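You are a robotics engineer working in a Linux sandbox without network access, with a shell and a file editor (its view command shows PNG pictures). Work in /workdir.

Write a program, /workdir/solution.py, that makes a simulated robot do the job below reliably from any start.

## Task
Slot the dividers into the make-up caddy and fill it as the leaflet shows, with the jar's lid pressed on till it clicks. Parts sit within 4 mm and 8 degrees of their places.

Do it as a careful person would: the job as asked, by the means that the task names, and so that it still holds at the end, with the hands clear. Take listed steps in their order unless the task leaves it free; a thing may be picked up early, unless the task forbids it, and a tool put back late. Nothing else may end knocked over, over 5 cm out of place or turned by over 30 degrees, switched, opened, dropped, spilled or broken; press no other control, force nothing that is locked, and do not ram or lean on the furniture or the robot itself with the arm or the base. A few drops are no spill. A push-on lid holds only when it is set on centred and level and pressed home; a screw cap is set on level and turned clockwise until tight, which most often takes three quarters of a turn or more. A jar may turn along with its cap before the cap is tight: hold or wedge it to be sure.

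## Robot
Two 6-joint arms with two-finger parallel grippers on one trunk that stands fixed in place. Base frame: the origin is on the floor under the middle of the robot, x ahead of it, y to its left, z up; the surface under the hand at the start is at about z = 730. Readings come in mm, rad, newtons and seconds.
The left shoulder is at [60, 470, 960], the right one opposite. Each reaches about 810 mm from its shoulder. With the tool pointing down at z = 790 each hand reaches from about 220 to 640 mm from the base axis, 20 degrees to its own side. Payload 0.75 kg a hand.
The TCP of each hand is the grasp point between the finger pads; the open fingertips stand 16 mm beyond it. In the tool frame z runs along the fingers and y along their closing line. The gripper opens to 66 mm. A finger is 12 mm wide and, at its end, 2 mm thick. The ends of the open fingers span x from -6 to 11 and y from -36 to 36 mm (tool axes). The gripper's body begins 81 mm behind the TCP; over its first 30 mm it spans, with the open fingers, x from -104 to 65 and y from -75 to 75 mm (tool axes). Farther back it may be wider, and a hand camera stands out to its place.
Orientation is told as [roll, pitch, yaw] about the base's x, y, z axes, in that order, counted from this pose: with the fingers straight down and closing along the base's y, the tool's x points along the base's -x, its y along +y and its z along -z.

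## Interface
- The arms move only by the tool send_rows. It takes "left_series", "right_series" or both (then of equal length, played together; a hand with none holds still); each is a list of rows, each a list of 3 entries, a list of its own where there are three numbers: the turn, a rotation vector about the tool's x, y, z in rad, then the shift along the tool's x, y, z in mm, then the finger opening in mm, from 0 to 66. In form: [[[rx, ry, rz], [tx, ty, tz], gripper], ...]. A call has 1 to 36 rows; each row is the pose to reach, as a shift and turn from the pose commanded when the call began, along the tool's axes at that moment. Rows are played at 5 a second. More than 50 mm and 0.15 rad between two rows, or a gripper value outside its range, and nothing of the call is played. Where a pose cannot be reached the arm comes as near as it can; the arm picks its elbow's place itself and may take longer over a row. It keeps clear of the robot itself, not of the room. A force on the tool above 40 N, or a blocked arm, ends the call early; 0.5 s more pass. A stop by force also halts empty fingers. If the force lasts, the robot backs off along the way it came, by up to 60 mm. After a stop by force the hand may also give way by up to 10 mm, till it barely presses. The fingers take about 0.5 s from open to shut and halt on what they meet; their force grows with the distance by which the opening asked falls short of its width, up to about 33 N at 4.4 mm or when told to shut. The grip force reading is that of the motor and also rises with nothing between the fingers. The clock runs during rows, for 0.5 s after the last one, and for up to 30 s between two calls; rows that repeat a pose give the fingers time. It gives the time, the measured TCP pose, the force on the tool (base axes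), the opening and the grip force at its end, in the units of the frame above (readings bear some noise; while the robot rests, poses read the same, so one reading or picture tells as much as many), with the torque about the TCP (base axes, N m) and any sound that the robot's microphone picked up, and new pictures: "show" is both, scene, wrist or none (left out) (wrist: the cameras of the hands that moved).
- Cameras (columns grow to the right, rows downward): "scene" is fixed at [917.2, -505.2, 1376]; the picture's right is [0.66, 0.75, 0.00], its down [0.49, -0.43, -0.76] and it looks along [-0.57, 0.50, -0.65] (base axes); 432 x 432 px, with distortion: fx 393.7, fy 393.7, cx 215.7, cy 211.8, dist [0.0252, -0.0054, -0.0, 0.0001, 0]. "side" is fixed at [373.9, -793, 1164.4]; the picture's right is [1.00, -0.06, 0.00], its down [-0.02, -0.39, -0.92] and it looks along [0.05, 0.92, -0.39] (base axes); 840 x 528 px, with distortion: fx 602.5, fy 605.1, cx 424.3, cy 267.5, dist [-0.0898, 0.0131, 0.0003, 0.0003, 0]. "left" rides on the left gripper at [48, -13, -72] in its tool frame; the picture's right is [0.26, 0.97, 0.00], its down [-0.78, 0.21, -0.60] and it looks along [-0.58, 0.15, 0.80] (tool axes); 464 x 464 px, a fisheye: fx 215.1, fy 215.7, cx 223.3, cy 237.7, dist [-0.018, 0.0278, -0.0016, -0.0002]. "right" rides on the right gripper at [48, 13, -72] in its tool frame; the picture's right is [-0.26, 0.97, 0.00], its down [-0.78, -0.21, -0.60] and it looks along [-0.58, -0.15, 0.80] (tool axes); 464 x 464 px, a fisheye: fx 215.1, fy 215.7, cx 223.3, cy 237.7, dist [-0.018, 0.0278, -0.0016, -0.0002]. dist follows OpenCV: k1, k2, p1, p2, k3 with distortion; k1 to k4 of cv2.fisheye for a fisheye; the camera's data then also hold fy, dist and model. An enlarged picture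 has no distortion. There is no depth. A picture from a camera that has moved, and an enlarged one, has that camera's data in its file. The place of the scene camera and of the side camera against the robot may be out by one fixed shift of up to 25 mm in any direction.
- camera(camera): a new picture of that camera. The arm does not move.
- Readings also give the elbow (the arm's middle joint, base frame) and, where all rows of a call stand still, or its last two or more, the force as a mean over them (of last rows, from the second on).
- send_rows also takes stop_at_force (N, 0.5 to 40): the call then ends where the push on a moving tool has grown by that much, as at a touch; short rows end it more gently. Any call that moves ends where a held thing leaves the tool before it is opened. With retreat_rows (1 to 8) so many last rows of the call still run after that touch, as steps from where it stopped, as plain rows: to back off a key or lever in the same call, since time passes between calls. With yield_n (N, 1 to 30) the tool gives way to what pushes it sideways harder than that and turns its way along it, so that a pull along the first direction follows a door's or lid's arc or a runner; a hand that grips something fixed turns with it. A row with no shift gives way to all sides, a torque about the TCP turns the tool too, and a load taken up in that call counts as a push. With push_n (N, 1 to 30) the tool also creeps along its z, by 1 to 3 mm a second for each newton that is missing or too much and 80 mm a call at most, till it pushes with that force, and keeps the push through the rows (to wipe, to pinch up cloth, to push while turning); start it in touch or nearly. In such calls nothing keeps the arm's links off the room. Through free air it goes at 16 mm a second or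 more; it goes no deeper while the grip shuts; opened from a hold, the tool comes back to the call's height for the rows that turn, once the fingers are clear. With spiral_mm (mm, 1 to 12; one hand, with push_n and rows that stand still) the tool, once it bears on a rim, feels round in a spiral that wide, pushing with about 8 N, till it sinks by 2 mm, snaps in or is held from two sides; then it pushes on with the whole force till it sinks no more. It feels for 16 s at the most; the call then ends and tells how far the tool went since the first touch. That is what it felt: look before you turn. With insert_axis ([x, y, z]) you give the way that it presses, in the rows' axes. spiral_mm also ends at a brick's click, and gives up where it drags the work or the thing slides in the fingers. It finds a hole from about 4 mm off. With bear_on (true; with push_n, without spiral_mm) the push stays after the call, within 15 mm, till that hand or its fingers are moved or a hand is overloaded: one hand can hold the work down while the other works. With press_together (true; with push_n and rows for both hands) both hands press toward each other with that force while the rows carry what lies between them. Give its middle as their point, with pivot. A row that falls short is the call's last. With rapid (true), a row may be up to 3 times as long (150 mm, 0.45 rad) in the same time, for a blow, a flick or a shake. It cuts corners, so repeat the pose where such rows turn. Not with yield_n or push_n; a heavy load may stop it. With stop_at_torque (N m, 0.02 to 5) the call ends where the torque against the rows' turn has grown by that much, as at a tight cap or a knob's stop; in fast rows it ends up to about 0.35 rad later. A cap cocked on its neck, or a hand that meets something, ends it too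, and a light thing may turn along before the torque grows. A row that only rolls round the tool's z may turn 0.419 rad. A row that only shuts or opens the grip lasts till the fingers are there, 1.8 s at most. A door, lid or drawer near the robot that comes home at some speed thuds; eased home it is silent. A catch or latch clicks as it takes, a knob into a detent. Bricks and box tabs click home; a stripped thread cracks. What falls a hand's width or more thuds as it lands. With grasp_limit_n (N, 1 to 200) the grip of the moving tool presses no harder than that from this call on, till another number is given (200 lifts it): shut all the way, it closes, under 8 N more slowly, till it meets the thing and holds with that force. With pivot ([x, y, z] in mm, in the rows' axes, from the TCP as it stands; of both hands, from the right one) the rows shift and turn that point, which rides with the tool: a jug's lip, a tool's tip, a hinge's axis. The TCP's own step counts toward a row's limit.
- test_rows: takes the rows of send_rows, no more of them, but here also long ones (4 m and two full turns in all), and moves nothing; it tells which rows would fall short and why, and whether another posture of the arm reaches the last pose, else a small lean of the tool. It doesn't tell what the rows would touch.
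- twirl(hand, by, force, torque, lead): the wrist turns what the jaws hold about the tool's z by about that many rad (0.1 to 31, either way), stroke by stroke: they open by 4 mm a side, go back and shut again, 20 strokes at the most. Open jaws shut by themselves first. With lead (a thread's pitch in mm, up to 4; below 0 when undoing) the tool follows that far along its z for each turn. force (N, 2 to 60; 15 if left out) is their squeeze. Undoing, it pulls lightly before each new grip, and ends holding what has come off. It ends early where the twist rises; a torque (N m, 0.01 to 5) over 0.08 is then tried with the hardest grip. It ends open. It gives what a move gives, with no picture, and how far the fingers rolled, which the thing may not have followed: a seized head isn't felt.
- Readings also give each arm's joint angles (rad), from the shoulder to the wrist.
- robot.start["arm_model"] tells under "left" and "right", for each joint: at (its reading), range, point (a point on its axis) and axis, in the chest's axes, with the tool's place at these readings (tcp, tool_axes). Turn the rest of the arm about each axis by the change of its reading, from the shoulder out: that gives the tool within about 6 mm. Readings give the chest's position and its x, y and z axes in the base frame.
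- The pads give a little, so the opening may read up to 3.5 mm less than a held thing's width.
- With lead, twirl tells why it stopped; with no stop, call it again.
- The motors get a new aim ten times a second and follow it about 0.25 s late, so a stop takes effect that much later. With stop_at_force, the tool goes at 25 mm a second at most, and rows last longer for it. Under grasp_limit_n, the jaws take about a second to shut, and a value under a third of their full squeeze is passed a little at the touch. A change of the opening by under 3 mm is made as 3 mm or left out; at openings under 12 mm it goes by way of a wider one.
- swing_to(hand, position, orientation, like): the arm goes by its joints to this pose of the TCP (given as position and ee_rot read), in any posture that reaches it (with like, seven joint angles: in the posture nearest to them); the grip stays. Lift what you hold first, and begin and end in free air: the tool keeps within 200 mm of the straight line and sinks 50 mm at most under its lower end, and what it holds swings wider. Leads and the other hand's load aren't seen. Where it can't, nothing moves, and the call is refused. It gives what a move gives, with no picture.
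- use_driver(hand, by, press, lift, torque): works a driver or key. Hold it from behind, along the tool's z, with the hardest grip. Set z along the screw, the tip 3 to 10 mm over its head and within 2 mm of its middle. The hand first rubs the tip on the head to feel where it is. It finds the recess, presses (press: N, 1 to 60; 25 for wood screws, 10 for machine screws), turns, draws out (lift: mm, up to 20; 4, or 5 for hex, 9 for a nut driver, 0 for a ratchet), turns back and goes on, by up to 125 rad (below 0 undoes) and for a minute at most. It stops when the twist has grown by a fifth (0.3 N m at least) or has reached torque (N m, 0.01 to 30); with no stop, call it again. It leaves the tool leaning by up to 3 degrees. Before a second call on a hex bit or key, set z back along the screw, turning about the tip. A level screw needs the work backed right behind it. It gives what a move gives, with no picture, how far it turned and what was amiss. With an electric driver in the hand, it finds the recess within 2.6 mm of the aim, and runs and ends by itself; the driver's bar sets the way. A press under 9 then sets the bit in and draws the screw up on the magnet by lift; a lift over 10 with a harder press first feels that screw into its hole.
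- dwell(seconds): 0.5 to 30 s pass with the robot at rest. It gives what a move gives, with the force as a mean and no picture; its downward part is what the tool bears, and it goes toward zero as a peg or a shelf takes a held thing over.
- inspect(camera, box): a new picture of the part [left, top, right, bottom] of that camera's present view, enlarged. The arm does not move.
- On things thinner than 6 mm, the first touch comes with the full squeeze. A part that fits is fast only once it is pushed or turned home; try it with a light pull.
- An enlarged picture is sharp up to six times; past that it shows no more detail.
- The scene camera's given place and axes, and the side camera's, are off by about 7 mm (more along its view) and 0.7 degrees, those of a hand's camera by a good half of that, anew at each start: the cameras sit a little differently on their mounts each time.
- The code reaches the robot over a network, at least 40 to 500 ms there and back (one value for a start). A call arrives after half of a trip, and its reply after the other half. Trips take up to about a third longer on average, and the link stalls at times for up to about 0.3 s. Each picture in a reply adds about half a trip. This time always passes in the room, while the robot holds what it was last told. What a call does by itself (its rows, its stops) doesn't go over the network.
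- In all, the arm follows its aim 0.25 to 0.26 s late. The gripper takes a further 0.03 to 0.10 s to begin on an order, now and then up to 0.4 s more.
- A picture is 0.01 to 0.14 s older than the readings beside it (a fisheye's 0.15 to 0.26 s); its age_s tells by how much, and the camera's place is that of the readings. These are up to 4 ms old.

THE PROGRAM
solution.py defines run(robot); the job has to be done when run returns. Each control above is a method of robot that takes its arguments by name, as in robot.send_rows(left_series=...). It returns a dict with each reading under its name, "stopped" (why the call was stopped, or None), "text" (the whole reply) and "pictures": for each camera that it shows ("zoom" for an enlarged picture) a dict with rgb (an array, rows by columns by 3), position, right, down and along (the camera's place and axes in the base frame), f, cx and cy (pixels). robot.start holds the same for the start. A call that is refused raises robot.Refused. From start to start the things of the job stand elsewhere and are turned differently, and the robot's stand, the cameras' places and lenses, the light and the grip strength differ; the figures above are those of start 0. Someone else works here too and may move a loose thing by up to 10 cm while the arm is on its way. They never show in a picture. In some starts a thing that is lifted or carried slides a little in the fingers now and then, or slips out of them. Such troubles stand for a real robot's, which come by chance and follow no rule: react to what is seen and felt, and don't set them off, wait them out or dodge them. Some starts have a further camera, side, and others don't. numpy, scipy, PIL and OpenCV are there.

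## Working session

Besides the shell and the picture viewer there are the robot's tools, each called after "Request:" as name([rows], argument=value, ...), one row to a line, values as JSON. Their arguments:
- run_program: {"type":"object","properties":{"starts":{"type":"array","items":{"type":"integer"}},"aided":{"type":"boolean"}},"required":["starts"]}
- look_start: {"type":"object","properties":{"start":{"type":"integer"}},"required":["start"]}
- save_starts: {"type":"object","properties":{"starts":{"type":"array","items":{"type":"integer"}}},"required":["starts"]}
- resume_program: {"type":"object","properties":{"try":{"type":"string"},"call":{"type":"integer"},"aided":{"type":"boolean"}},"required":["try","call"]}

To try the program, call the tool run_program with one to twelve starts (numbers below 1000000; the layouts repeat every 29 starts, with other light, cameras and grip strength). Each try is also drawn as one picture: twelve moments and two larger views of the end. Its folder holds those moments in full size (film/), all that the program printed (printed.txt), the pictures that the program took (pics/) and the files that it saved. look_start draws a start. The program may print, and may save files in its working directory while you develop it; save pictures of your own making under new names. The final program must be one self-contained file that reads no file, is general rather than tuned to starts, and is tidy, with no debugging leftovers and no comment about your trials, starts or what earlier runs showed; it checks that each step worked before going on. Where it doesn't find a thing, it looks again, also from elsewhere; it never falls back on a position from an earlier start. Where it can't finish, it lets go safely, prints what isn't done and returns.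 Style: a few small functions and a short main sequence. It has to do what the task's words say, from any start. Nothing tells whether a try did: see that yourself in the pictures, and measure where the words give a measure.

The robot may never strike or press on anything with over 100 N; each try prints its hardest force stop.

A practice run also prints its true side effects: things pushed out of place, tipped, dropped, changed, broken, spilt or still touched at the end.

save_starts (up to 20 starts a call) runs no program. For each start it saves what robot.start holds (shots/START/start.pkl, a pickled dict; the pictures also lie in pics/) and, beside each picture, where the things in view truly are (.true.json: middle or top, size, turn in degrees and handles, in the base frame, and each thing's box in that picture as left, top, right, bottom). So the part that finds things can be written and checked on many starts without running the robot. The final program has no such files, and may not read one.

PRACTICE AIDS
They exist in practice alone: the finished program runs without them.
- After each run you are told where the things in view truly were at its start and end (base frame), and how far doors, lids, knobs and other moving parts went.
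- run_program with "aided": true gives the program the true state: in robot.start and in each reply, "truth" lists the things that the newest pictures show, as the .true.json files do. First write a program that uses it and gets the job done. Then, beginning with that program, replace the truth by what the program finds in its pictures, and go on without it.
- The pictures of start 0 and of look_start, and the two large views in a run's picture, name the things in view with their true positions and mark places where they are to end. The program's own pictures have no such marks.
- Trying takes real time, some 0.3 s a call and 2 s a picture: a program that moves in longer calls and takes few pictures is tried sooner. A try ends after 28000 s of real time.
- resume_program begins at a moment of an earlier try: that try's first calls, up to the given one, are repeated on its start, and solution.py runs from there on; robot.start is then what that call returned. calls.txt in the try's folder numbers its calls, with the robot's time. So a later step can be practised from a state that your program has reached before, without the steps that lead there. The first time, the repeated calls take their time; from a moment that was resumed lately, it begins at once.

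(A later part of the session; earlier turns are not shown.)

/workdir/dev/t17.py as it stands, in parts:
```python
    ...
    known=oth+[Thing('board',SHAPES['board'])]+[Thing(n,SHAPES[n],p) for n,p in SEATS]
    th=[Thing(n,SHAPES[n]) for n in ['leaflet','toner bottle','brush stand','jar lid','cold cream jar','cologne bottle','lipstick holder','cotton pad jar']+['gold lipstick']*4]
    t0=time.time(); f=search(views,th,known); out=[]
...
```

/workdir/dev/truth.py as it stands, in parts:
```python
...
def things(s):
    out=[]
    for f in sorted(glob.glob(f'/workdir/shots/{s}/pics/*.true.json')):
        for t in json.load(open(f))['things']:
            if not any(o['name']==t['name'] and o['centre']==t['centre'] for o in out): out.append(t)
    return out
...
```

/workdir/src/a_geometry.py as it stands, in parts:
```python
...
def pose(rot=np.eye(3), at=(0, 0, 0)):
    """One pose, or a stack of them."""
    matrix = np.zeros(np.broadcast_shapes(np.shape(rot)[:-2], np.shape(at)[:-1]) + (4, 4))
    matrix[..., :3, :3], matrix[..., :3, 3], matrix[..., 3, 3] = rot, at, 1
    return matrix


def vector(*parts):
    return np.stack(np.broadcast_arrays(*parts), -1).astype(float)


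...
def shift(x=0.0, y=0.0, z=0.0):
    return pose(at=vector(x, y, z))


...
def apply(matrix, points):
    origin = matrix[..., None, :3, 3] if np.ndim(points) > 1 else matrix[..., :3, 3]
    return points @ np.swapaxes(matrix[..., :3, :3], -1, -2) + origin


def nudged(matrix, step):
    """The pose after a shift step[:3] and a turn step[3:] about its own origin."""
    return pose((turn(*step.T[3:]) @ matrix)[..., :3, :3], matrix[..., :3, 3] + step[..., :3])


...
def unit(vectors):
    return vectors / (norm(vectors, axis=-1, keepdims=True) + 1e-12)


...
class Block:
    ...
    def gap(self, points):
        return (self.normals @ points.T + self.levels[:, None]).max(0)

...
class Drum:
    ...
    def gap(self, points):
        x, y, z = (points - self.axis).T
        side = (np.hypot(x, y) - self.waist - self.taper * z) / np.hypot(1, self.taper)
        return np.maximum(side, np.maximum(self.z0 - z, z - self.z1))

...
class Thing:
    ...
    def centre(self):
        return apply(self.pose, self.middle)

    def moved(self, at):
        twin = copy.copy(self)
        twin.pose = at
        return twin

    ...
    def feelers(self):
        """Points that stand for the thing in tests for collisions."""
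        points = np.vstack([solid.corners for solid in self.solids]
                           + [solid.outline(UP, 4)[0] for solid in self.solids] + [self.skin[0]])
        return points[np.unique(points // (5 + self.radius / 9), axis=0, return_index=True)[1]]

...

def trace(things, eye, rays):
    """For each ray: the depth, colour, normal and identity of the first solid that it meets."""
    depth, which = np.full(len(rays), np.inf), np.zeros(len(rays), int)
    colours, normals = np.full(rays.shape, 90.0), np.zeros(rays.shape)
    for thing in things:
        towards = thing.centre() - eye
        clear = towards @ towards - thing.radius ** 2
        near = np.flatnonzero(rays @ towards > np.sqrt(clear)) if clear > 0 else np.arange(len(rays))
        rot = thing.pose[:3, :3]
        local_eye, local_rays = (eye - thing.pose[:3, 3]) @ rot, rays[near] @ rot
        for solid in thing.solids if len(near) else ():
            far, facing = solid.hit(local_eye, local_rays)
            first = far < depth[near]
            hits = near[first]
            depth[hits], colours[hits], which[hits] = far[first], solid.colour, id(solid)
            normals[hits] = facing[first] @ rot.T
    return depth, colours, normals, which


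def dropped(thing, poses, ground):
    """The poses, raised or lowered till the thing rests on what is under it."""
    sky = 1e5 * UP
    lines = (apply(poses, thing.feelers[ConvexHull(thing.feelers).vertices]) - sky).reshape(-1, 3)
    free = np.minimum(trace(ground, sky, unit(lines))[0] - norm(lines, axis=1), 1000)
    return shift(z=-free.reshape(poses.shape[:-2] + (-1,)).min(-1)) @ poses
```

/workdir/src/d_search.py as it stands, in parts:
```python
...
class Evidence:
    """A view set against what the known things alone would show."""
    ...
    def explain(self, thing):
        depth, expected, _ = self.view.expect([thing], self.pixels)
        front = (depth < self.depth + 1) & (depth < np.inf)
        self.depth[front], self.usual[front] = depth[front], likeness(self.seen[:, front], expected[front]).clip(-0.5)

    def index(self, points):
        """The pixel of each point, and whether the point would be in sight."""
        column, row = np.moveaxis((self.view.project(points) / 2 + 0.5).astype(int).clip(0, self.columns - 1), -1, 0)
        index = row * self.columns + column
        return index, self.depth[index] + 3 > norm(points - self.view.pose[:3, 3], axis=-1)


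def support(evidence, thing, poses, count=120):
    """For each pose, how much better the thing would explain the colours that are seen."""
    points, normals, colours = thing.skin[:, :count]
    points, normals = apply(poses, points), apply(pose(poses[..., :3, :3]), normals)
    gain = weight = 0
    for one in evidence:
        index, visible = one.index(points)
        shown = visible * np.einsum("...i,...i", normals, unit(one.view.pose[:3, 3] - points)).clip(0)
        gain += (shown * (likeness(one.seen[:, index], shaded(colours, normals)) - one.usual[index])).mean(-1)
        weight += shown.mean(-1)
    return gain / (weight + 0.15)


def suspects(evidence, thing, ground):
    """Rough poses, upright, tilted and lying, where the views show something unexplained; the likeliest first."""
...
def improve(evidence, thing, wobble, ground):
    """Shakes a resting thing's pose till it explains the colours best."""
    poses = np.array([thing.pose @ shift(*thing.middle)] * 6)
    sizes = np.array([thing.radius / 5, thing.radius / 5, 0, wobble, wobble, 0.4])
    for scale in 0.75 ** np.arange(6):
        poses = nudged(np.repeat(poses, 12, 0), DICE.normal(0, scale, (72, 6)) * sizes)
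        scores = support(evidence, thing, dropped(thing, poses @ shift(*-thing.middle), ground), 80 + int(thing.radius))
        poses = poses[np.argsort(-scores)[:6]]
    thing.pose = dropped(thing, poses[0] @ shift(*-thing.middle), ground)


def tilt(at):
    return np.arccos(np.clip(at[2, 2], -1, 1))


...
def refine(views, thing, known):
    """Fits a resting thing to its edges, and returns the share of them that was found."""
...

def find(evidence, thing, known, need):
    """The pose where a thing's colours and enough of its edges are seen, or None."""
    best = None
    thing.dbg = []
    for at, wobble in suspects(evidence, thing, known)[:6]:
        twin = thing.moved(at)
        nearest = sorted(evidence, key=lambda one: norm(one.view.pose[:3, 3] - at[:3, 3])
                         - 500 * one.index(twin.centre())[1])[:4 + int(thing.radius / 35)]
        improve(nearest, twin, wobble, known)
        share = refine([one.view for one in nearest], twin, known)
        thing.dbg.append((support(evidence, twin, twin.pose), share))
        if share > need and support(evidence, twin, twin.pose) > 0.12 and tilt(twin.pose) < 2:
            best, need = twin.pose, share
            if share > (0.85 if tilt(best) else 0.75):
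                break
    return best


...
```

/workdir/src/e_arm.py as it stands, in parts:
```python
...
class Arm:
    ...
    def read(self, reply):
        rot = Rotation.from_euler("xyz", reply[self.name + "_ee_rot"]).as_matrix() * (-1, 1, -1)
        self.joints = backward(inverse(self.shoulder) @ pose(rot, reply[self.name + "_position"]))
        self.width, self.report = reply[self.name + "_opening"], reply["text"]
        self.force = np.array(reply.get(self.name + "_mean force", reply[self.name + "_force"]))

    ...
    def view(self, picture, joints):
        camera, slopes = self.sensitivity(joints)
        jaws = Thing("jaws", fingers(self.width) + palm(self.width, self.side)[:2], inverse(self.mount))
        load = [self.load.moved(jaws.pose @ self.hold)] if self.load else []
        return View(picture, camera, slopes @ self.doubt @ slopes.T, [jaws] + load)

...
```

View /workdir/view/a.png

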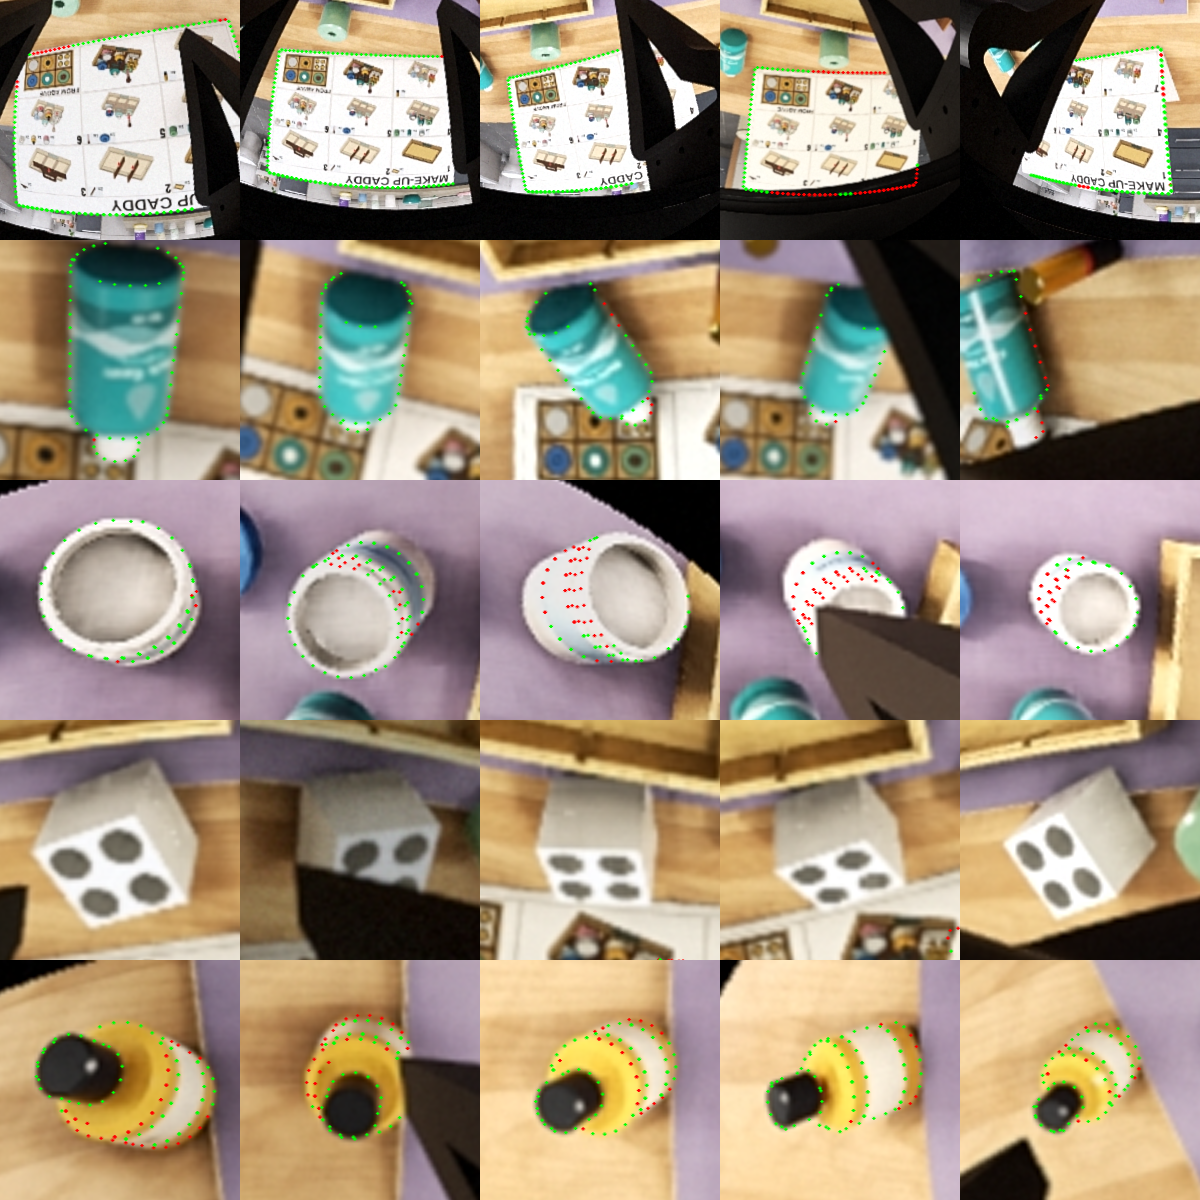

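```bash
cd /workdir && python - <<'E'
p='/workdir/src/d_search.py'; s=open(p).read()
s=s.replace('''        shown = visible * np.einsum("...i,...i", normals, unit(one.view.pose[:3, 3] - points)).clip(0)
''','''        lines = (one.view.pose[:3, 3] - points) / 350
        shown = visible * np.einsum("...i,...i", normals, lines).clip(0) / (np.einsum("...i,...i", lines, lines) ** 1.5 + 0.1)
''').replace('''    return gain / (weight + 0.15)
''','''    return gain / (0.15 + (np.mean(weight) if rivals else weight))
''').replace('def support(evidence, thing, poses, count=120):','def support(evidence, thing, poses, count=120, rivals=False):').replace('''would explain the colours that are seen."""''','''would explain the colours. Of rivals, a larger image counts more."""''')
s=s.replace('''        scores = support(evidence, thing, dropped(thing, poses @ shift(*-thing.middle), ground), 80 + int(thing.radius))
''','''        resting = dropped(thing, poses @ shift(*-thing.middle), ground)
        scores = support(evidence, thing, resting, 80 + int(thing.radius), True) - apply(resting, thing.middle)[:, 2] / 80
''')
a=s.index('def find(')
s=s[:a]+'''def stable(thing, ground):
    around = np.arange(8) * np.pi / 4
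    rocked = nudged(thing.pose @ shift(*thing.middle), 0.1 * vector(0, 0, 0, np.cos(around), np.sin(around), 0))
    heights = apply(dropped(thing, np.vstack([rocked @ shift(*-thing.middle), [thing.pose]]), ground), thing.middle)[:, 2]
    return tilt(thing.pose) < 2 and heights.min() > heights[-1] - 1.5 and abs(thing.centre()[2] - heights[-1]) < 7


def find(evidence, thing, known):
    """The pose where a thing's colours and edges are seen best, and how good that is."""
    best, merit = None, 0
    thing.dbg = []
    for at, wobble in suspects(evidence, thing, known)[:7]:
        twin = thing.moved(at)
        nearest = sorted(evidence, key=lambda one: norm(one.view.pose[:3, 3] - at[:3, 3])
                         - 500 * one.index(twin.centre())[1])[:4 + int(thing.radius / 35)]
        improve(nearest, twin, wobble, known)
        share = refine([one.view for one in nearest], twin, known)
        colours = support(evidence, twin, twin.pose)
        thing.dbg.append((colours, share * (2 * stable(twin, known) - 1)))
        if share + 0.15 * colours > merit and colours > 0.05 and stable(twin, known):
            best, merit = twin.pose, share + 0.15 * colours
            if share > (0.85 if tilt(best) else 0.72):
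                break
    return best, merit


def search(views, things, known):
    """Looks for things anywhere on the table, and settles the clear cases first. Returns those that it found."""
    evidence, found = [Evidence(view, known) for view in views], []
    for need, thing in itertools.product((0.85, 0.7), things):
        at, merit = (None, 0) if thing in found else find(evidence, thing, known + found)
        if merit > need or merit > 0.76 and tilt(at) == 0:
            thing.pose = at
            found.append(thing)
            for one in evidence:
                one.explain(thing)
    return found
'''
open(p,'w').write(s)
E
cd dev; sed -i "s/'cold cream jar','cologne bottle','lipstick holder','cotton pad jar'/'lipstick holder','cotton pad jar','cold cream jar','cologne bottle'/" t17.py;  (python t17.py 3 12 21 24 4 7 > /tmp/a &  python t17.py 9 16 18 19 20 27 >/tmp/b; wait); cat /tmp/a /tmp/b
```

```text
3 32 leaf MISSING .73/-.83 .73/-.83 .73/-.83 .73/-.83 .70/-.42 .64/-.25 .42/-.21 | colo MISSING .52/.53 .54/-.74 -.02/.16 .08/-.32 -.12/-.23 -.02/-.30 .51/.54 | gold MISSING .18/-.81 -.32/.13 .06/.17 .17/-.27 -.05/.79 .00/.82 .05/.15
12 35 leaf MISSING .71/-.86 .70/-.87 .70/-.86 .70/-.86 .63/-.23 .57/-.21 .57/-.36 | cott 1.1,0 1.14/.62 1.15/.63 .75/.15 .75/.11 .71/.10 .68/-.19 .70/.19 | colo MISSING .18/-.13 -.26/-.14 .10/-.17 -.42/.15 -.34/.11 -.35/.11 -.39/.10 | gold MISSING -.19/.22 .25/-.35 -.17/.22 .24/-.27 -.27/.26 -.11/-.25 -.43/-.30
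21 33 leaf MISSING .49/-.91 .50/-.92 .50/-.92 .50/-.92 .51/-.22 .48/-.26 .54/-.21 | tone MISSING .94/.23 1.10/-.85 .96/.23 .96/-.86 1.14/-.86 .99/-.88 .83/.29 | lips BAD 3.3,93 1.27/-.95 1.13/.56 1.27/-.95 1.11/.55 1.05/-.69 .69/.10 .69/.08
24 34 leaf MISSING .59/-.91 .60/-.91 .60/-.91 .59/-.91 .51/-.17 .47/-.19 .53/-.25 | gold MISSING .24/.65 .25/.66 -.32/-.29 -.57/.39 -.59/.18 -.45/-.37 -.33/-.40
4 31 leaf [-90. 234.  -8.] .84/-.88 .84/-.89 .83/-.90 .83/-.90 .66/-.16 .68/.85 .73/-.35 | lips MISSING .89/-.55 .84/-.58 .90/-.86 .84/-.57 .85/-.56 .88/-.55 .81/-.36 | colo 2.1,0 .41/.79 .43/.78 -.11/.12 -.10/-.20 -.10/.15 .28/-.19 .45/-.23
7 29 leaf MISSING .67/-.95 .67/-.95 .68/-.96 .68/-.96 .62/-.44 .62/-.46 .59/-.27 | gold MISSING -.53/.45 -.40/-.51 -.28/-.40 -.49/.31 -.53/.41 -.26/-.50 -.26/-.41 | gold MISSING -.71/.35 -.57/.23 -.25/-.43 -.39/-.39 -.58/.39 -.28/-.59 -.57/.34
9 31 leaf MISSING .70/-.92 .70/-.93 .70/-.93 .70/-.93 .18/-.22 .00/-.00 .58/-.46 | brus MISSING -.07/.20 -.07/.23 -.08/.24 -.09/.18 -.06/.24 -.06/.25 -.02/-.24 | gold MISSING .12/-.43 .24/-.35 .22/-.39 -.16/.21 -.15/.18 .27/-.33 -.44/.11
16 29 leaf MISSING .74/-.93 .74/-.93 .74/-.93 .74/-.93 .51/-.31 .00/-.00 .45/-.23 | brus MISSING -.14/.27 -.07/.18 -.08/-.26 -.15/.25 -.30/.43 -.17/.35 -.24/-.42 | colo MISSING -.12/.09 -.08/.12 -.10/.13 -.11/.14 -.05/.14 .15/.17 .17/.15
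18 32 leaf MISSING .68/-.96 .68/-.97 .67/-.97 .67/-.98 .54/-.17 .60/-.45 .63/-.49 | lips MISSING .78/.20 .83/.22 .72/-.29 .90/-.23 .79/.23 .56/.16 .90/-.24 | cott 1.6,0 1.16/.66 1.14/.67 .73/.31 .70/.19 .73/.17 1.07/-.22 1.07/.18
19 35 leaf MISSING .58/-.93 .58/-.92 .58/-.92 .58/-.92 .58/-.37 .55/-.35 .62/-.23 | brus 2.2,-0 1.08/.43 1.24/.93 | lips MISSING .84/.12 .83/.14 .80/.14 .87/.21 .89/-.17 .85/-.15 .92/-.23 | cold MISSING .02/.20 .10/.14 .01/.18 .06/.16 .50/.16 .38/-.18 .24/-.16 | colo MISSING .20/.35 .14/.12 .14/.11 .17/-.18 .20/-.30 -.28/-.16 .37/-.20 | gold MISSING .28/-.10 .10/-.28 .28/-.38 -.12/.26 .03/.52 -.16/.33 .05/-.46
20 29 leaf MISSING .75/-.90 .75/-.90 .75/-.90 .75/-.90 .50/-.29 .60/-.20 .63/-.39
27 27 leaf MISSING .62/-.91 .61/-.91 .61/-.91 .61/-.91 .63/-.22 .64/-.25 .63/-.21
```

```bash
cd /workdir && python - <<'E'
p='/workdir/src/d_search.py'; s=open(p).read()
a=s.index('def stable('); b=s.index('def find(')
s=s[:a]+'''def plausible(thing, known):
    """Whether a thing can rest like that: outside the others, and aslant only on uneven ground."""
    nearby = shift(x=[0, 25, -25, 0, 0], y=[0, 0, 0, 25, -25]) @ thing.pose
    rises = dropped(thing, nearby, known)[:, 2, 3] - thing.pose[2, 3]
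    propped = np.ptp(rises) > 3 or abs(np.sin(2 * tilt(thing.pose))) < 0.2
    return propped and tilt(thing.pose) < 2 and rises[0] > -7 and clearance(apply(thing.pose, thing.feelers), known) > -6


'''+s[b:]
s=s.replace('colours > 0.05 and stable(','colours > -0.1 and plausible(').replace('2 * stable(','2 * plausible(')
open(p,'w').write(s)
p='/workdir/src/a_geometry.py'; s=open(p).read()
s=s.replace("thing.feelers[ConvexHull(thing.feelers).vertices]","thing.feelers")
s=s.replace('''

def trace(''','''

def clearance(points, things):
    """The least gap between each set of points and any of the things."""
    return np.min([thing.gap(points.reshape(-1, 3)) for thing in things], 0).reshape(points.shape[:-1]).min(-1)


def trace(''')
open(p,'w').write(s)
E
cd dev; (python t17.py 3 12 21 24 4 7 > /tmp/a &  python t17.py 9 16 18 19 20 27 >/tmp/b; wait); cat /tmp/a /tmp/b
```

```text
3 30 leaf [-94. 277. -10.] .73/.85 .73/.83 .73/.83 .74/.83 .68/.23 .71/-.39 .56/-.26 | colo MISSING .12/.13 .52/-.20 .28/.55 .13/.12 .38/-.30 .57/-.31 .59/-.24 | gold MISSING .19/-.44 .02/.20 -.09/.15 .12/-.15 .12/.20 .30/-.44 -.07/.25
12 29 leaf [-89. 271. -10.] .76/.87 | gold 2.6,-0 .34/.75 .11/.22 .34/.71 .22/.27 .30/-.43 .41/.83 .21/.23
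21 22 leaf [  7. 263. -10.] .57/.89 | tone 2.4,1 .16/.57 .35/.28 .34/.27 .51/-.76 .58/-.70 -.47/.15 .34/.93
24 25 leaf [-75. 266. -10.] .75/.86 | gold MISSING .25/.64 .23/.66 .23/.41 -.22/.19 .15/.26 .32/-.37 .19/-.27
4 31 leaf [-89. 238. -10.] .69/.88 | colo 2.2,0 .31/.80 .37/.78 .05/.14 .03/.12 -.01/.15 .27/-.18 .35/-.18
7 18 leaf [105. 279. -10.] .79/.91
9 25 leaf [111. 255. -10.] .70/.88 | gold MISSING .28/.13 -1.06/.16 -.63/.13 .12/.09 -.61/.16 -.31/-.29 .11/.14
16 23 leaf [ 50. 276. -10.] .61/.93 | brus 2.9,-2 .76/.63 1.07/.27 1.12/.42 .84/.65 .94/.57 1.08/.90
18 24 leaf [118. 279. -10.] .61/.94 | lips BAD 7.6,-14 .57/.19 .79/.53 .82/.73 .69/.17 .55/.23 .50/-.29 .81/.29 | cott 1.0,0 1.19/.62 1.19/.65 1.12/.61 1.13/.59 1.13/.65 1.15/.65 1.05/.52
19 25 leaf [-79. 240. -10.] .63/.88
20 22 leaf [ -7. 280. -10.] .66/.50 .68/.52 .70/.54 .51/.88
27 21 leaf [ 75. 256. -10.] .63/.90
```

```bash
cd /workdir && ls -la . src dev && wc -l src/*.py
```

```text
.:
total 52
drwxr-xr-x 10 agent agent 4096 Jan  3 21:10 .
drwxr-xr-x 22 root  root  4096 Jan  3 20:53 ..
drwx------  3 agent agent 4096 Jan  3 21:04 .config
drwxr-xr-x  2 agent agent 4096 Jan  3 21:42 dev
drwxr-xr-x  2 agent agent 4096 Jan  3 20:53 pics
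drwxr-xr-x 23 agent agent 4096 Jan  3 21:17 runs
drwxr-xr-x 42 agent agent 4096 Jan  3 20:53 shots
-rw-r--r--  1 agent agent 6443 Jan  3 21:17 solution.py
drwxr-xr-x  2 agent agent 4096 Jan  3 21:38 src
drwxr-xr-x  3 agent agent 4096 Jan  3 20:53 start0
drwxr-xr-x  2 agent agent 4096 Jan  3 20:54 view

dev:
total 15320
drwxr-xr-x  2 agent agent    4096 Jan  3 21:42 .
drwxr-xr-x 10 agent agent    4096 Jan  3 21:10 ..
-rw-r--r--  1 agent agent   35534 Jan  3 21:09 cal_0.pkl
-rw-r--r--  1 agent agent     963 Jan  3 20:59 exp1.py
-rw-r--r--  1 agent agent    2066 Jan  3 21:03 exp2.py
-rw-r--r--  1 agent agent    1163 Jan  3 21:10 exp3.py
-rw-r--r--  1 agent agent    2085 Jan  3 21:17 exp4.py
-rw-r--r--  1 agent agent    2651 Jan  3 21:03 exp_base.py
-rw-r--r--  1 agent agent    1707 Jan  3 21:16 kin.py
-rw-r--r--  1 agent agent    1604 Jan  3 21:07 lab.py
-rw-r--r--  1 agent agent  125012 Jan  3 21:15 lag.pkl
-rw-r--r--  1 agent agent    2316 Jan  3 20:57 layouts.py
-rw-r--r--  1 agent agent 7428098 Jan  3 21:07 mosaic.pkl
-rw-r--r--  1 agent agent     602 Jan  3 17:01 sheet.py
-rw-r--r--  1 agent agent     256 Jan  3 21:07 side0.npy
-rw-r--r--  1 agent agent 7954856 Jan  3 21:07 side0_zooms.pkl
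-rw-r--r--  1 agent agent     864 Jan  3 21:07 t1.py
-rw-r--r--  1 agent agent     165 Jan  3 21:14 t10.py
-rw-r--r--  1 agent agent     707 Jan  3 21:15 t11.py
-rw-r--r--  1 agent agent     569 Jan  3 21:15 t12.py
-rw-r--r--  1 agent agent     818 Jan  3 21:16 t13.py
-rw-r--r--  1 agent agent     605 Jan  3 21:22 t14.py
-rw-r--r--  1 agent agent    1378 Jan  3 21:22 t15.py
-rw-r--r--  1 agent agent    1524 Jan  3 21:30 t16.py
-rw-r--r--  1 agent agent    1287 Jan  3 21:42 t17.py
-rw-r--r--  1 agent agent    1298 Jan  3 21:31 t18.py
-rw-r--r--  1 agent agent     707 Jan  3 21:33 t19.py
-rw-r--r--  1 agent agent    2423 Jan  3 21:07 t2.py
-rw-r--r--  1 agent agent    1428 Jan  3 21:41 t20.py
-rw-r--r--  1 agent agent     984 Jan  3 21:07 t3.py
-rw-r--r--  1 agent agent    1395 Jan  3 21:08 t4.py
-rw-r--r--  1 agent agent    2259 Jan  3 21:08 t5.py
-rw-r--r--  1 agent agent    1480 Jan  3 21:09 t6.py
-rw-r--r--  1 agent agent    2721 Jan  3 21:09 t7.py
-rw-r--r--  1 agent agent    1232 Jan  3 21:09 t8.py
-rw-r--r--  1 agent agent     271 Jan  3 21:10 t9.py
-rw-r--r--  1 agent agent    1101 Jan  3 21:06 truth.py

src:
total 56
drwxr-xr-x  2 agent agent  4096 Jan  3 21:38 .
drwxr-xr-x 10 agent agent  4096 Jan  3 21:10 ..
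-rw-r--r--  1 agent agent 10426 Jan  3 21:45 a_geometry.py
-rw-r--r--  1 agent agent  3935 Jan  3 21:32 b_parts.py
-rw-r--r--  1 agent agent  8289 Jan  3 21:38 c_vision.py
-rw-r--r--  1 agent agent  9016 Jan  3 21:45 d_search.py
-rw-r--r--  1 agent agent  7501 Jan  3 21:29 e_arm.py
  246 src/a_geometry.py
   56 src/b_parts.py
  144 src/c_vision.py
  178 src/d_search.py
  146 src/e_arm.py
  770 total
```

```bash
cd /workdir && cat src/a_geometry.py src/b_parts.py
```

```text
"""Builds the make-up caddy in the leaflet's order, guided by the two hand cameras.

All poses are 4x4 matrices in mm. The parts' shapes are fitted to the edges in the
pictures; this gives where the parts are and where the hands truly are.
"""
import copy
import itertools
from collections import namedtuple
from functools import cached_property

import cv2
import numpy as np
from numpy.linalg import norm
from scipy.linalg import block_diag
from scipy.spatial import ConvexHull
from scipy.spatial.transform import Rotation

DEG = np.pi / 180
UP = np.array([0.0, 0.0, 1.0])
DICE = np.random.default_rng(0)


# ---------------------------------------------------------------- poses

def pose(rot=np.eye(3), at=(0, 0, 0)):
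    """One pose, or a stack of them."""
    matrix = np.zeros(np.broadcast_shapes(np.shape(rot)[:-2], np.shape(at)[:-1]) + (4, 4))
    matrix[..., :3, :3], matrix[..., :3, 3], matrix[..., 3, 3] = rot, at, 1
    return matrix


def vector(*parts):
    return np.stack(np.broadcast_arrays(*parts), -1).astype(float)


def turn(x=0.0, y=0.0, z=0.0):
    angles = vector(x, y, z)
    return pose(Rotation.from_rotvec(angles.reshape(-1, 3)).as_matrix().reshape(angles.shape + (3,)))


def shift(x=0.0, y=0.0, z=0.0):
    return pose(at=vector(x, y, z))


def inverse(matrix):
    return np.linalg.inv(matrix)


def apply(matrix, points):
    origin = matrix[..., None, :3, 3] if np.ndim(points) > 1 else matrix[..., :3, 3]
    return points @ np.swapaxes(matrix[..., :3, :3], -1, -2) + origin


def nudged(matrix, step):
    """The pose after a shift step[:3] and a turn step[3:] about its own origin."""
    return pose((turn(*step.T[3:]) @ matrix)[..., :3, :3], matrix[..., :3, 3] + step[..., :3])


def offset(start, end):
    """The step that nudges start into end."""
    rot = Rotation.from_matrix(end[:3, :3] @ start[:3, :3].T)
    return np.r_[end[:3, 3] - start[:3, 3], rot.as_rotvec()]


def unit(vectors):
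    return vectors / (norm(vectors, axis=-1, keepdims=True) + 1e-12)


def spread(mm, degrees, frame=np.eye(4)):
    """The covariance of a pose, from its standard deviations along a frame's axes."""
    axes = np.kron(np.eye(2), frame[:3, :3])
    return axes @ np.diag(np.r_[np.ones(3) * mm, np.ones(3) * degrees * DEG] ** 2) @ axes.T


# ---------------------------------------------------------------- solids

def along_lines(lines, step):
    """Evenly spaced points on line segments, and the lines' directions there."""
    spans = lines[:, 1] - lines[:, 0]
    counts = np.round(norm(spans, axis=1) / step).astype(int)
    which = np.repeat(np.arange(len(lines)), counts)
    share = (np.arange(len(which)) - (np.cumsum(counts) - counts)[which] + 0.5) / counts[which]
    return lines[which, 0] + share[:, None] * spans[which], unit(spans)[which]


class Block:
    """A convex solid with flat faces."""

    def __init__(self, corners, colour):
        self.corners, self.colour = np.array(corners, float), colour
        planes = np.unique(ConvexHull(self.corners).equations.round(6), axis=0)
        self.normals, self.levels = planes[:, :3], planes[:, 3]
        on = np.abs(self.corners @ self.normals.T + self.levels) < 0.01
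        pairs = itertools.combinations(range(len(on)), 2)
        self.lines = self.corners[[[a, b] for a, b in pairs if (on[a] & on[b]).sum() > 1], :]

    def gap(self, points):
        return (self.normals @ points.T + self.levels[:, None]).max(0)

    def hit(self, eye, rays):
        """Where rays enter the solid (inf for a miss), and the surface normals there."""
        slope = self.normals @ rays.T + 1e-12
        depth = -(self.normals @ eye + self.levels)[:, None] / slope
        entries = np.where(slope < 0, depth, -np.inf)
        enter, leave = entries.max(0), np.where(slope > 0, depth, np.inf).min(0)
        return np.where((0 < enter) & (enter < leave), enter, np.inf), self.normals[entries.argmax(0)]

    def outline(self, eye, step):
        return along_lines(self.lines, step)


class Drum:
    """An upright cylinder or cut cone."""

    def __init__(self, r0, z0, r1, z1, colour, x=0.0, y=0.0):
        self.rings, self.colour, self.axis = ((r0, z0), (r1, z1)), colour, np.array([x, y, 0.0])
        self.z0, self.z1, self.taper = z0, z1, (r1 - r0) / (z1 - z0)
        self.waist = r0 - self.taper * z0
        self.corners = np.vstack([self.ring(r, z, np.arange(4) * np.pi / 2) for r, z in self.rings])

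    def ring(self, radius, z, angles):
        return self.axis + np.stack([radius * np.cos(angles), radius * np.sin(angles), z + 0 * angles], 1)

    def gap(self, points):
        x, y, z = (points - self.axis).T
        side = (np.hypot(x, y) - self.waist - self.taper * z) / np.hypot(1, self.taper)
        return np.maximum(side, np.maximum(self.z0 - z, z - self.z1))

    def hit(self, eye, rays):
        eye, (x, y, z) = eye - self.axis, rays.T
        wide = self.waist + self.taper * eye[2]
        a = x * x + y * y - (self.taper * z) ** 2 + 1e-12
        b = eye[0] * x + eye[1] * y - wide * self.taper * z
        root = b * b - a * (eye[0] ** 2 + eye[1] ** 2 - wide ** 2)
        depth = (-b - np.sqrt(np.abs(root))) / a
        level = eye[2] + depth * z
        normals = unit(np.stack([eye[0] + depth * x, eye[1] + depth * y,
                                 -self.taper * (self.waist + self.taper * level)], 1))
        depth[(root < 0) | (depth < 0) | (level < self.z0) | (level > self.z1)] = np.inf
        for (radius, end), facing in zip(self.rings, (-1, 1)):
            if facing * (eye[2] - end) > 0:
                far = (end - eye[2]) / (z + 1e-12)
                on = (far > 0) & (np.hypot(eye[0] + far * x, eye[1] + far * y) < radius)
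                depth[on], normals[on] = far[on], facing * UP
        return depth, normals

    def outline(self, eye, step):
        pieces = []
        for radius, z in self.rings:
            angles = np.linspace(0, 2 * np.pi, int(2 * np.pi * radius / step) + 3, endpoint=False)
            pieces.append((self.ring(radius, z, angles), self.ring(1, 0, angles + np.pi / 2) - self.axis))
        x, y, z = eye - self.axis
        grazing = (self.waist + self.taper * z) / (np.hypot(x, y) + 1e-9)
        if abs(grazing) < 1:
            angles = np.arctan2(y, x) + np.arccos(grazing) * np.array([-1, 1])
            pieces.append(along_lines(np.stack([self.ring(r, z, angles) for r, z in self.rings], 1), step))
        return [np.vstack(part) for part in zip(*pieces)]


def box(xs, ys, zs, colour):
    return Block(list(itertools.product(xs, ys, zs)), colour)


def plate(outline, ys, colour):
    return Block([(x, y, z) for x, z in outline for y in ys], colour)


def lathe(colour, *profile):
    """Drums along a profile of (radius, height) points."""
    return [Drum(*low, *high, colour) for low, high in zip(profile, profile[1:]) if high[1] > low[1]]


class Thing:
    """A rigid body: its solids, where it is believed to be, and how sure that is."""

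    def __init__(self, name, solids, at=np.eye(4)):
        self.name, self.solids, self.pose, self.cov = name, solids, at, spread(1, 1)
        corners = np.vstack([solid.corners for solid in solids])
        self.low, self.high = corners.min(0), corners.max(0)
        self.middle, self.radius = (self.low + self.high) / 2, norm(self.high - self.low) / 2

    def centre(self):
        return apply(self.pose, self.middle)

    def moved(self, at):
        twin = copy.copy(self)
        twin.pose = at
        return twin

    @cached_property
    def skin(self):
        """Scattered points on the surface in random order, their normals and their colours."""
        found = []
        for eye in self.middle + 3 * self.radius * unit(DICE.normal(size=(40, 3))):
            rays = unit(DICE.uniform(self.low, self.high, (40, 3)) - eye)
            depth, colours, normals, _ = trace([self.moved(pose())], eye, rays)
            found.append(np.stack([eye + depth[:, None] * rays, normals, colours], 1)[depth < np.inf])
        return DICE.permutation(np.vstack(found)).transpose(1, 0, 2)

    @cached_property
    def feelers(self):
        """Points that stand for the thing in tests for collisions."""
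        points = np.vstack([solid.corners for solid in self.solids]
                           + [solid.outline(UP, 4)[0] for solid in self.solids] + [self.skin[0]])
        return points[np.unique(points // (5 + self.radius / 9), axis=0, return_index=True)[1]]

    def gap(self, points, within=30):
        """How far points lie outside the thing, up to a limit."""
        local = (points - self.pose[:3, 3]) @ self.pose[:3, :3]
        near = np.flatnonzero(((local > self.low - within) & (local < self.high + within)).all(1))
        gaps = np.full(len(points), float(within))
        if len(near):
            gaps[near] = np.min([solid.gap(local[near]) for solid in self.solids], 0).clip(max=within)
        return gaps


def clearance(points, things):
    """The least gap between each set of points and any of the things."""
    return np.min([thing.gap(points.reshape(-1, 3)) for thing in things], 0).reshape(points.shape[:-1]).min(-1)


def trace(things, eye, rays):
    """For each ray: the depth, colour, normal and identity of the first solid that it meets."""
    depth, which = np.full(len(rays), np.inf), np.zeros(len(rays), int)
    colours, normals = np.full(rays.shape, 90.0), np.zeros(rays.shape)
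    for thing in things:
        towards = thing.centre() - eye
        clear = towards @ towards - thing.radius ** 2
        near = np.flatnonzero(rays @ towards > np.sqrt(clear)) if clear > 0 else np.arange(len(rays))
        rot = thing.pose[:3, :3]
        local_eye, local_rays = (eye - thing.pose[:3, 3]) @ rot, rays[near] @ rot
        for solid in thing.solids if len(near) else ():
            far, facing = solid.hit(local_eye, local_rays)
            first = far < depth[near]
            hits = near[first]
            depth[hits], colours[hits], which[hits] = far[first], solid.colour, id(solid)
            normals[hits] = facing[first] @ rot.T
    return depth, colours, normals, which


def dropped(thing, poses, ground):
    """The poses, raised or lowered till the thing rests on what is under it."""
    sky = 1e5 * UP
    lines = (apply(poses, thing.feelers) - sky).reshape(-1, 3)
    free = np.minimum(trace(ground, sky, unit(lines))[0] - norm(lines, axis=1), 1000)
    return shift(z=-free.reshape(poses.shape[:-2] + (-1,)).min(-1)) @ poses


# ---------------------------------------------------------------- the kit

PURPLE, BEECH, PINE, WALNUT = (172, 149, 186), (240, 200, 150), (240, 195, 130), (160, 100, 68)
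WHITE, BLACK, GREY, GOLD, RED = (255, 245, 248), (28, 24, 26), (112, 105, 100), (210, 140, 50), (220, 55, 45)
MINT, TEAL, YELLOW, PINK = (188, 215, 196), (80, 192, 198), (250, 195, 70), (235, 140, 160)
BLUE, SKY, COPPER, SILVER = (108, 168, 235), (185, 208, 245), (205, 110, 75), (235, 226, 232)
WELLS = list(itertools.product((-14.5, 14.5), (14.5, -14.5)))

SHAPES = {
    "table": [box((-700, 700), (-200, 560), (-40, -10), BEECH)],
    "trunk": [box((-200, 185), (-610, 610), (775, 833), (60, 60, 60))],
    "board": [box((-360, 360), (-160, 160), (-10, -0.2), BEECH), box((-359, 359), (-159, 159), (-0.2, 0), PURPLE),
              Drum(14, 0, 14, 35, (215, 150, 95), 325, 115)],
    "leaflet": [Block([(x, y + d, z) for x in (-210, 210) for y, z in ((0, 0), (140, 263)) for d in (0, 3)], WHITE)],
    "tray": [box((-112, 112), (-68, 68), (0, 6), (245, 210, 148))]
    + [box((-120, 120), (68 * s, 76 * s), (0, 32), PINE) for s in (-1, 1)]
    + [box((112 * s, 120 * s), (-68, 68), (0, 32), PINE) for s in (-1, 1)],
    "short divider": [box((-71, 71), (-2.5, 2.5), (0, 18), WALNUT)]
    + [box((3.5 * s, 71 * s), (-2.5, 2.5), (18, 36), WALNUT) for s in (-1, 1)],
    "handle divider": [box(xs, (-3, 3), (0, 18), WALNUT) for xs in ((-115, -41), (-35, 35), (41, 115))]
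    + [box((-115, 115), (-3, 3), (18, 36), WALNUT),
       plate([(-60, 36), (60, 36), (46, 62), (-46, 62)], (-3, 3), WALNUT),
       plate([(-46, 82), (46, 82), (46, 90), (40, 96), (-40, 96), (-46, 90)], (-3, 3), WALNUT)]
    + [box((34 * s, 46 * s), (-3, 3), (62, 82), WALNUT) for s in (-1, 1)],
    "cotton pad jar": lathe(WHITE, (25.5, 0), (27, 1.5), (27, 24)) + lathe(SKY, (27, 24), (27, 48))
    + lathe(WHITE, (27, 48), (27, 52), (24.9, 52), (24.9, 58)) + lathe((218, 210, 210), (21.9, 58), (21.9, 58.05)),
    "toner bottle": lathe(TEAL, (25.5, 0), (27, 1.5), (27, 88), (13, 98)) + lathe(WHITE, (13, 98), (13, 116.5), (11.5, 118)),
    "brush stand": lathe(MINT, (27, 0), (28, 1), (28, 53), (25, 56)) + lathe((40, 65, 45), (7, 56), (7, 56.05)),
    "jar lid": lathe(BLUE, (28, 0), (28, 11.5), (26.5, 13), (9, 13), (9, 25), (7, 27)),
    "blusher brush": lathe(PINK, (6, 0), (6, 78)) + lathe(COPPER, (6.2, 78), (7.4, 100))
    + lathe((130, 80, 55), (7.4, 100), (13, 118), (10.5, 130), (5, 135)),
    "cold cream jar": lathe(PINK, (25, 0), (27.2, 2), (27.2, 42)) + lathe(SILVER, (27.5, 42), (27.5, 56), (25.5, 58)),
    "cologne bottle": lathe(YELLOW, (23.5, 0), (26, 2.5), (26, 14)) + lathe(WHITE, (26, 14), (26, 40.3))
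    + lathe(YELLOW, (26, 40.3), (26, 49.5), (20.5, 57.5), (8.5, 60), (8.5, 63)) + lathe(BLACK, (13, 62.5), (13, 82), (11, 84)),
    "lipstick holder": [box((-29, 29), (-29, 29), (0, 52), WHITE)]
    + [Drum(10.7, 52, 10.7, 52.05, GREY, x, y) for x, y in WELLS],
    "gold lipstick": lathe(BLACK, (10, 0), (10, 30)) + lathe(RED, (10, 30), (10, 34))
    + lathe(GOLD, (10, 34), (10, 68.5), (8.5, 70)),
}


def fingers(opening):
    """The pointed ends of both fingers, in the tool frame."""
    corners = [*itertools.product((-1.7, 8.2), (0.2, 2), [15.9]), *itertools.product((-19, 18.3), (4.8, 23.3), [-34])]
    return [Block([(x, s * (y + opening / 2), z) for x, y, z in corners], BLACK) for s in (-1, 1)]


def palm(opening, side):
    """The rest of the gripper, in the tool frame."""
    knuckle = [(-21, -33), (20, -33), (26, -42), (26, -52), (19, -70), (-21, -70), (-29, -52), (-29, -42)]
    return [plate(knuckle, (s * (opening / 2 + 5), s * (opening / 2 + 29)), BLACK) for s in (-1, 1)] + [
        box((-28, 28), (-76, 76), (-97, -70), BLACK), box((-36, 26), (-26, 26), (-215, -97), BLACK),
        plate([(-36, -105), (-36, -135), (-75, -135), (-115, -114), (-104, -92)], (-22, 22), BLACK),
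        box((28, 65), (side * -26, 0), (-94, -69), BLACK)]
```

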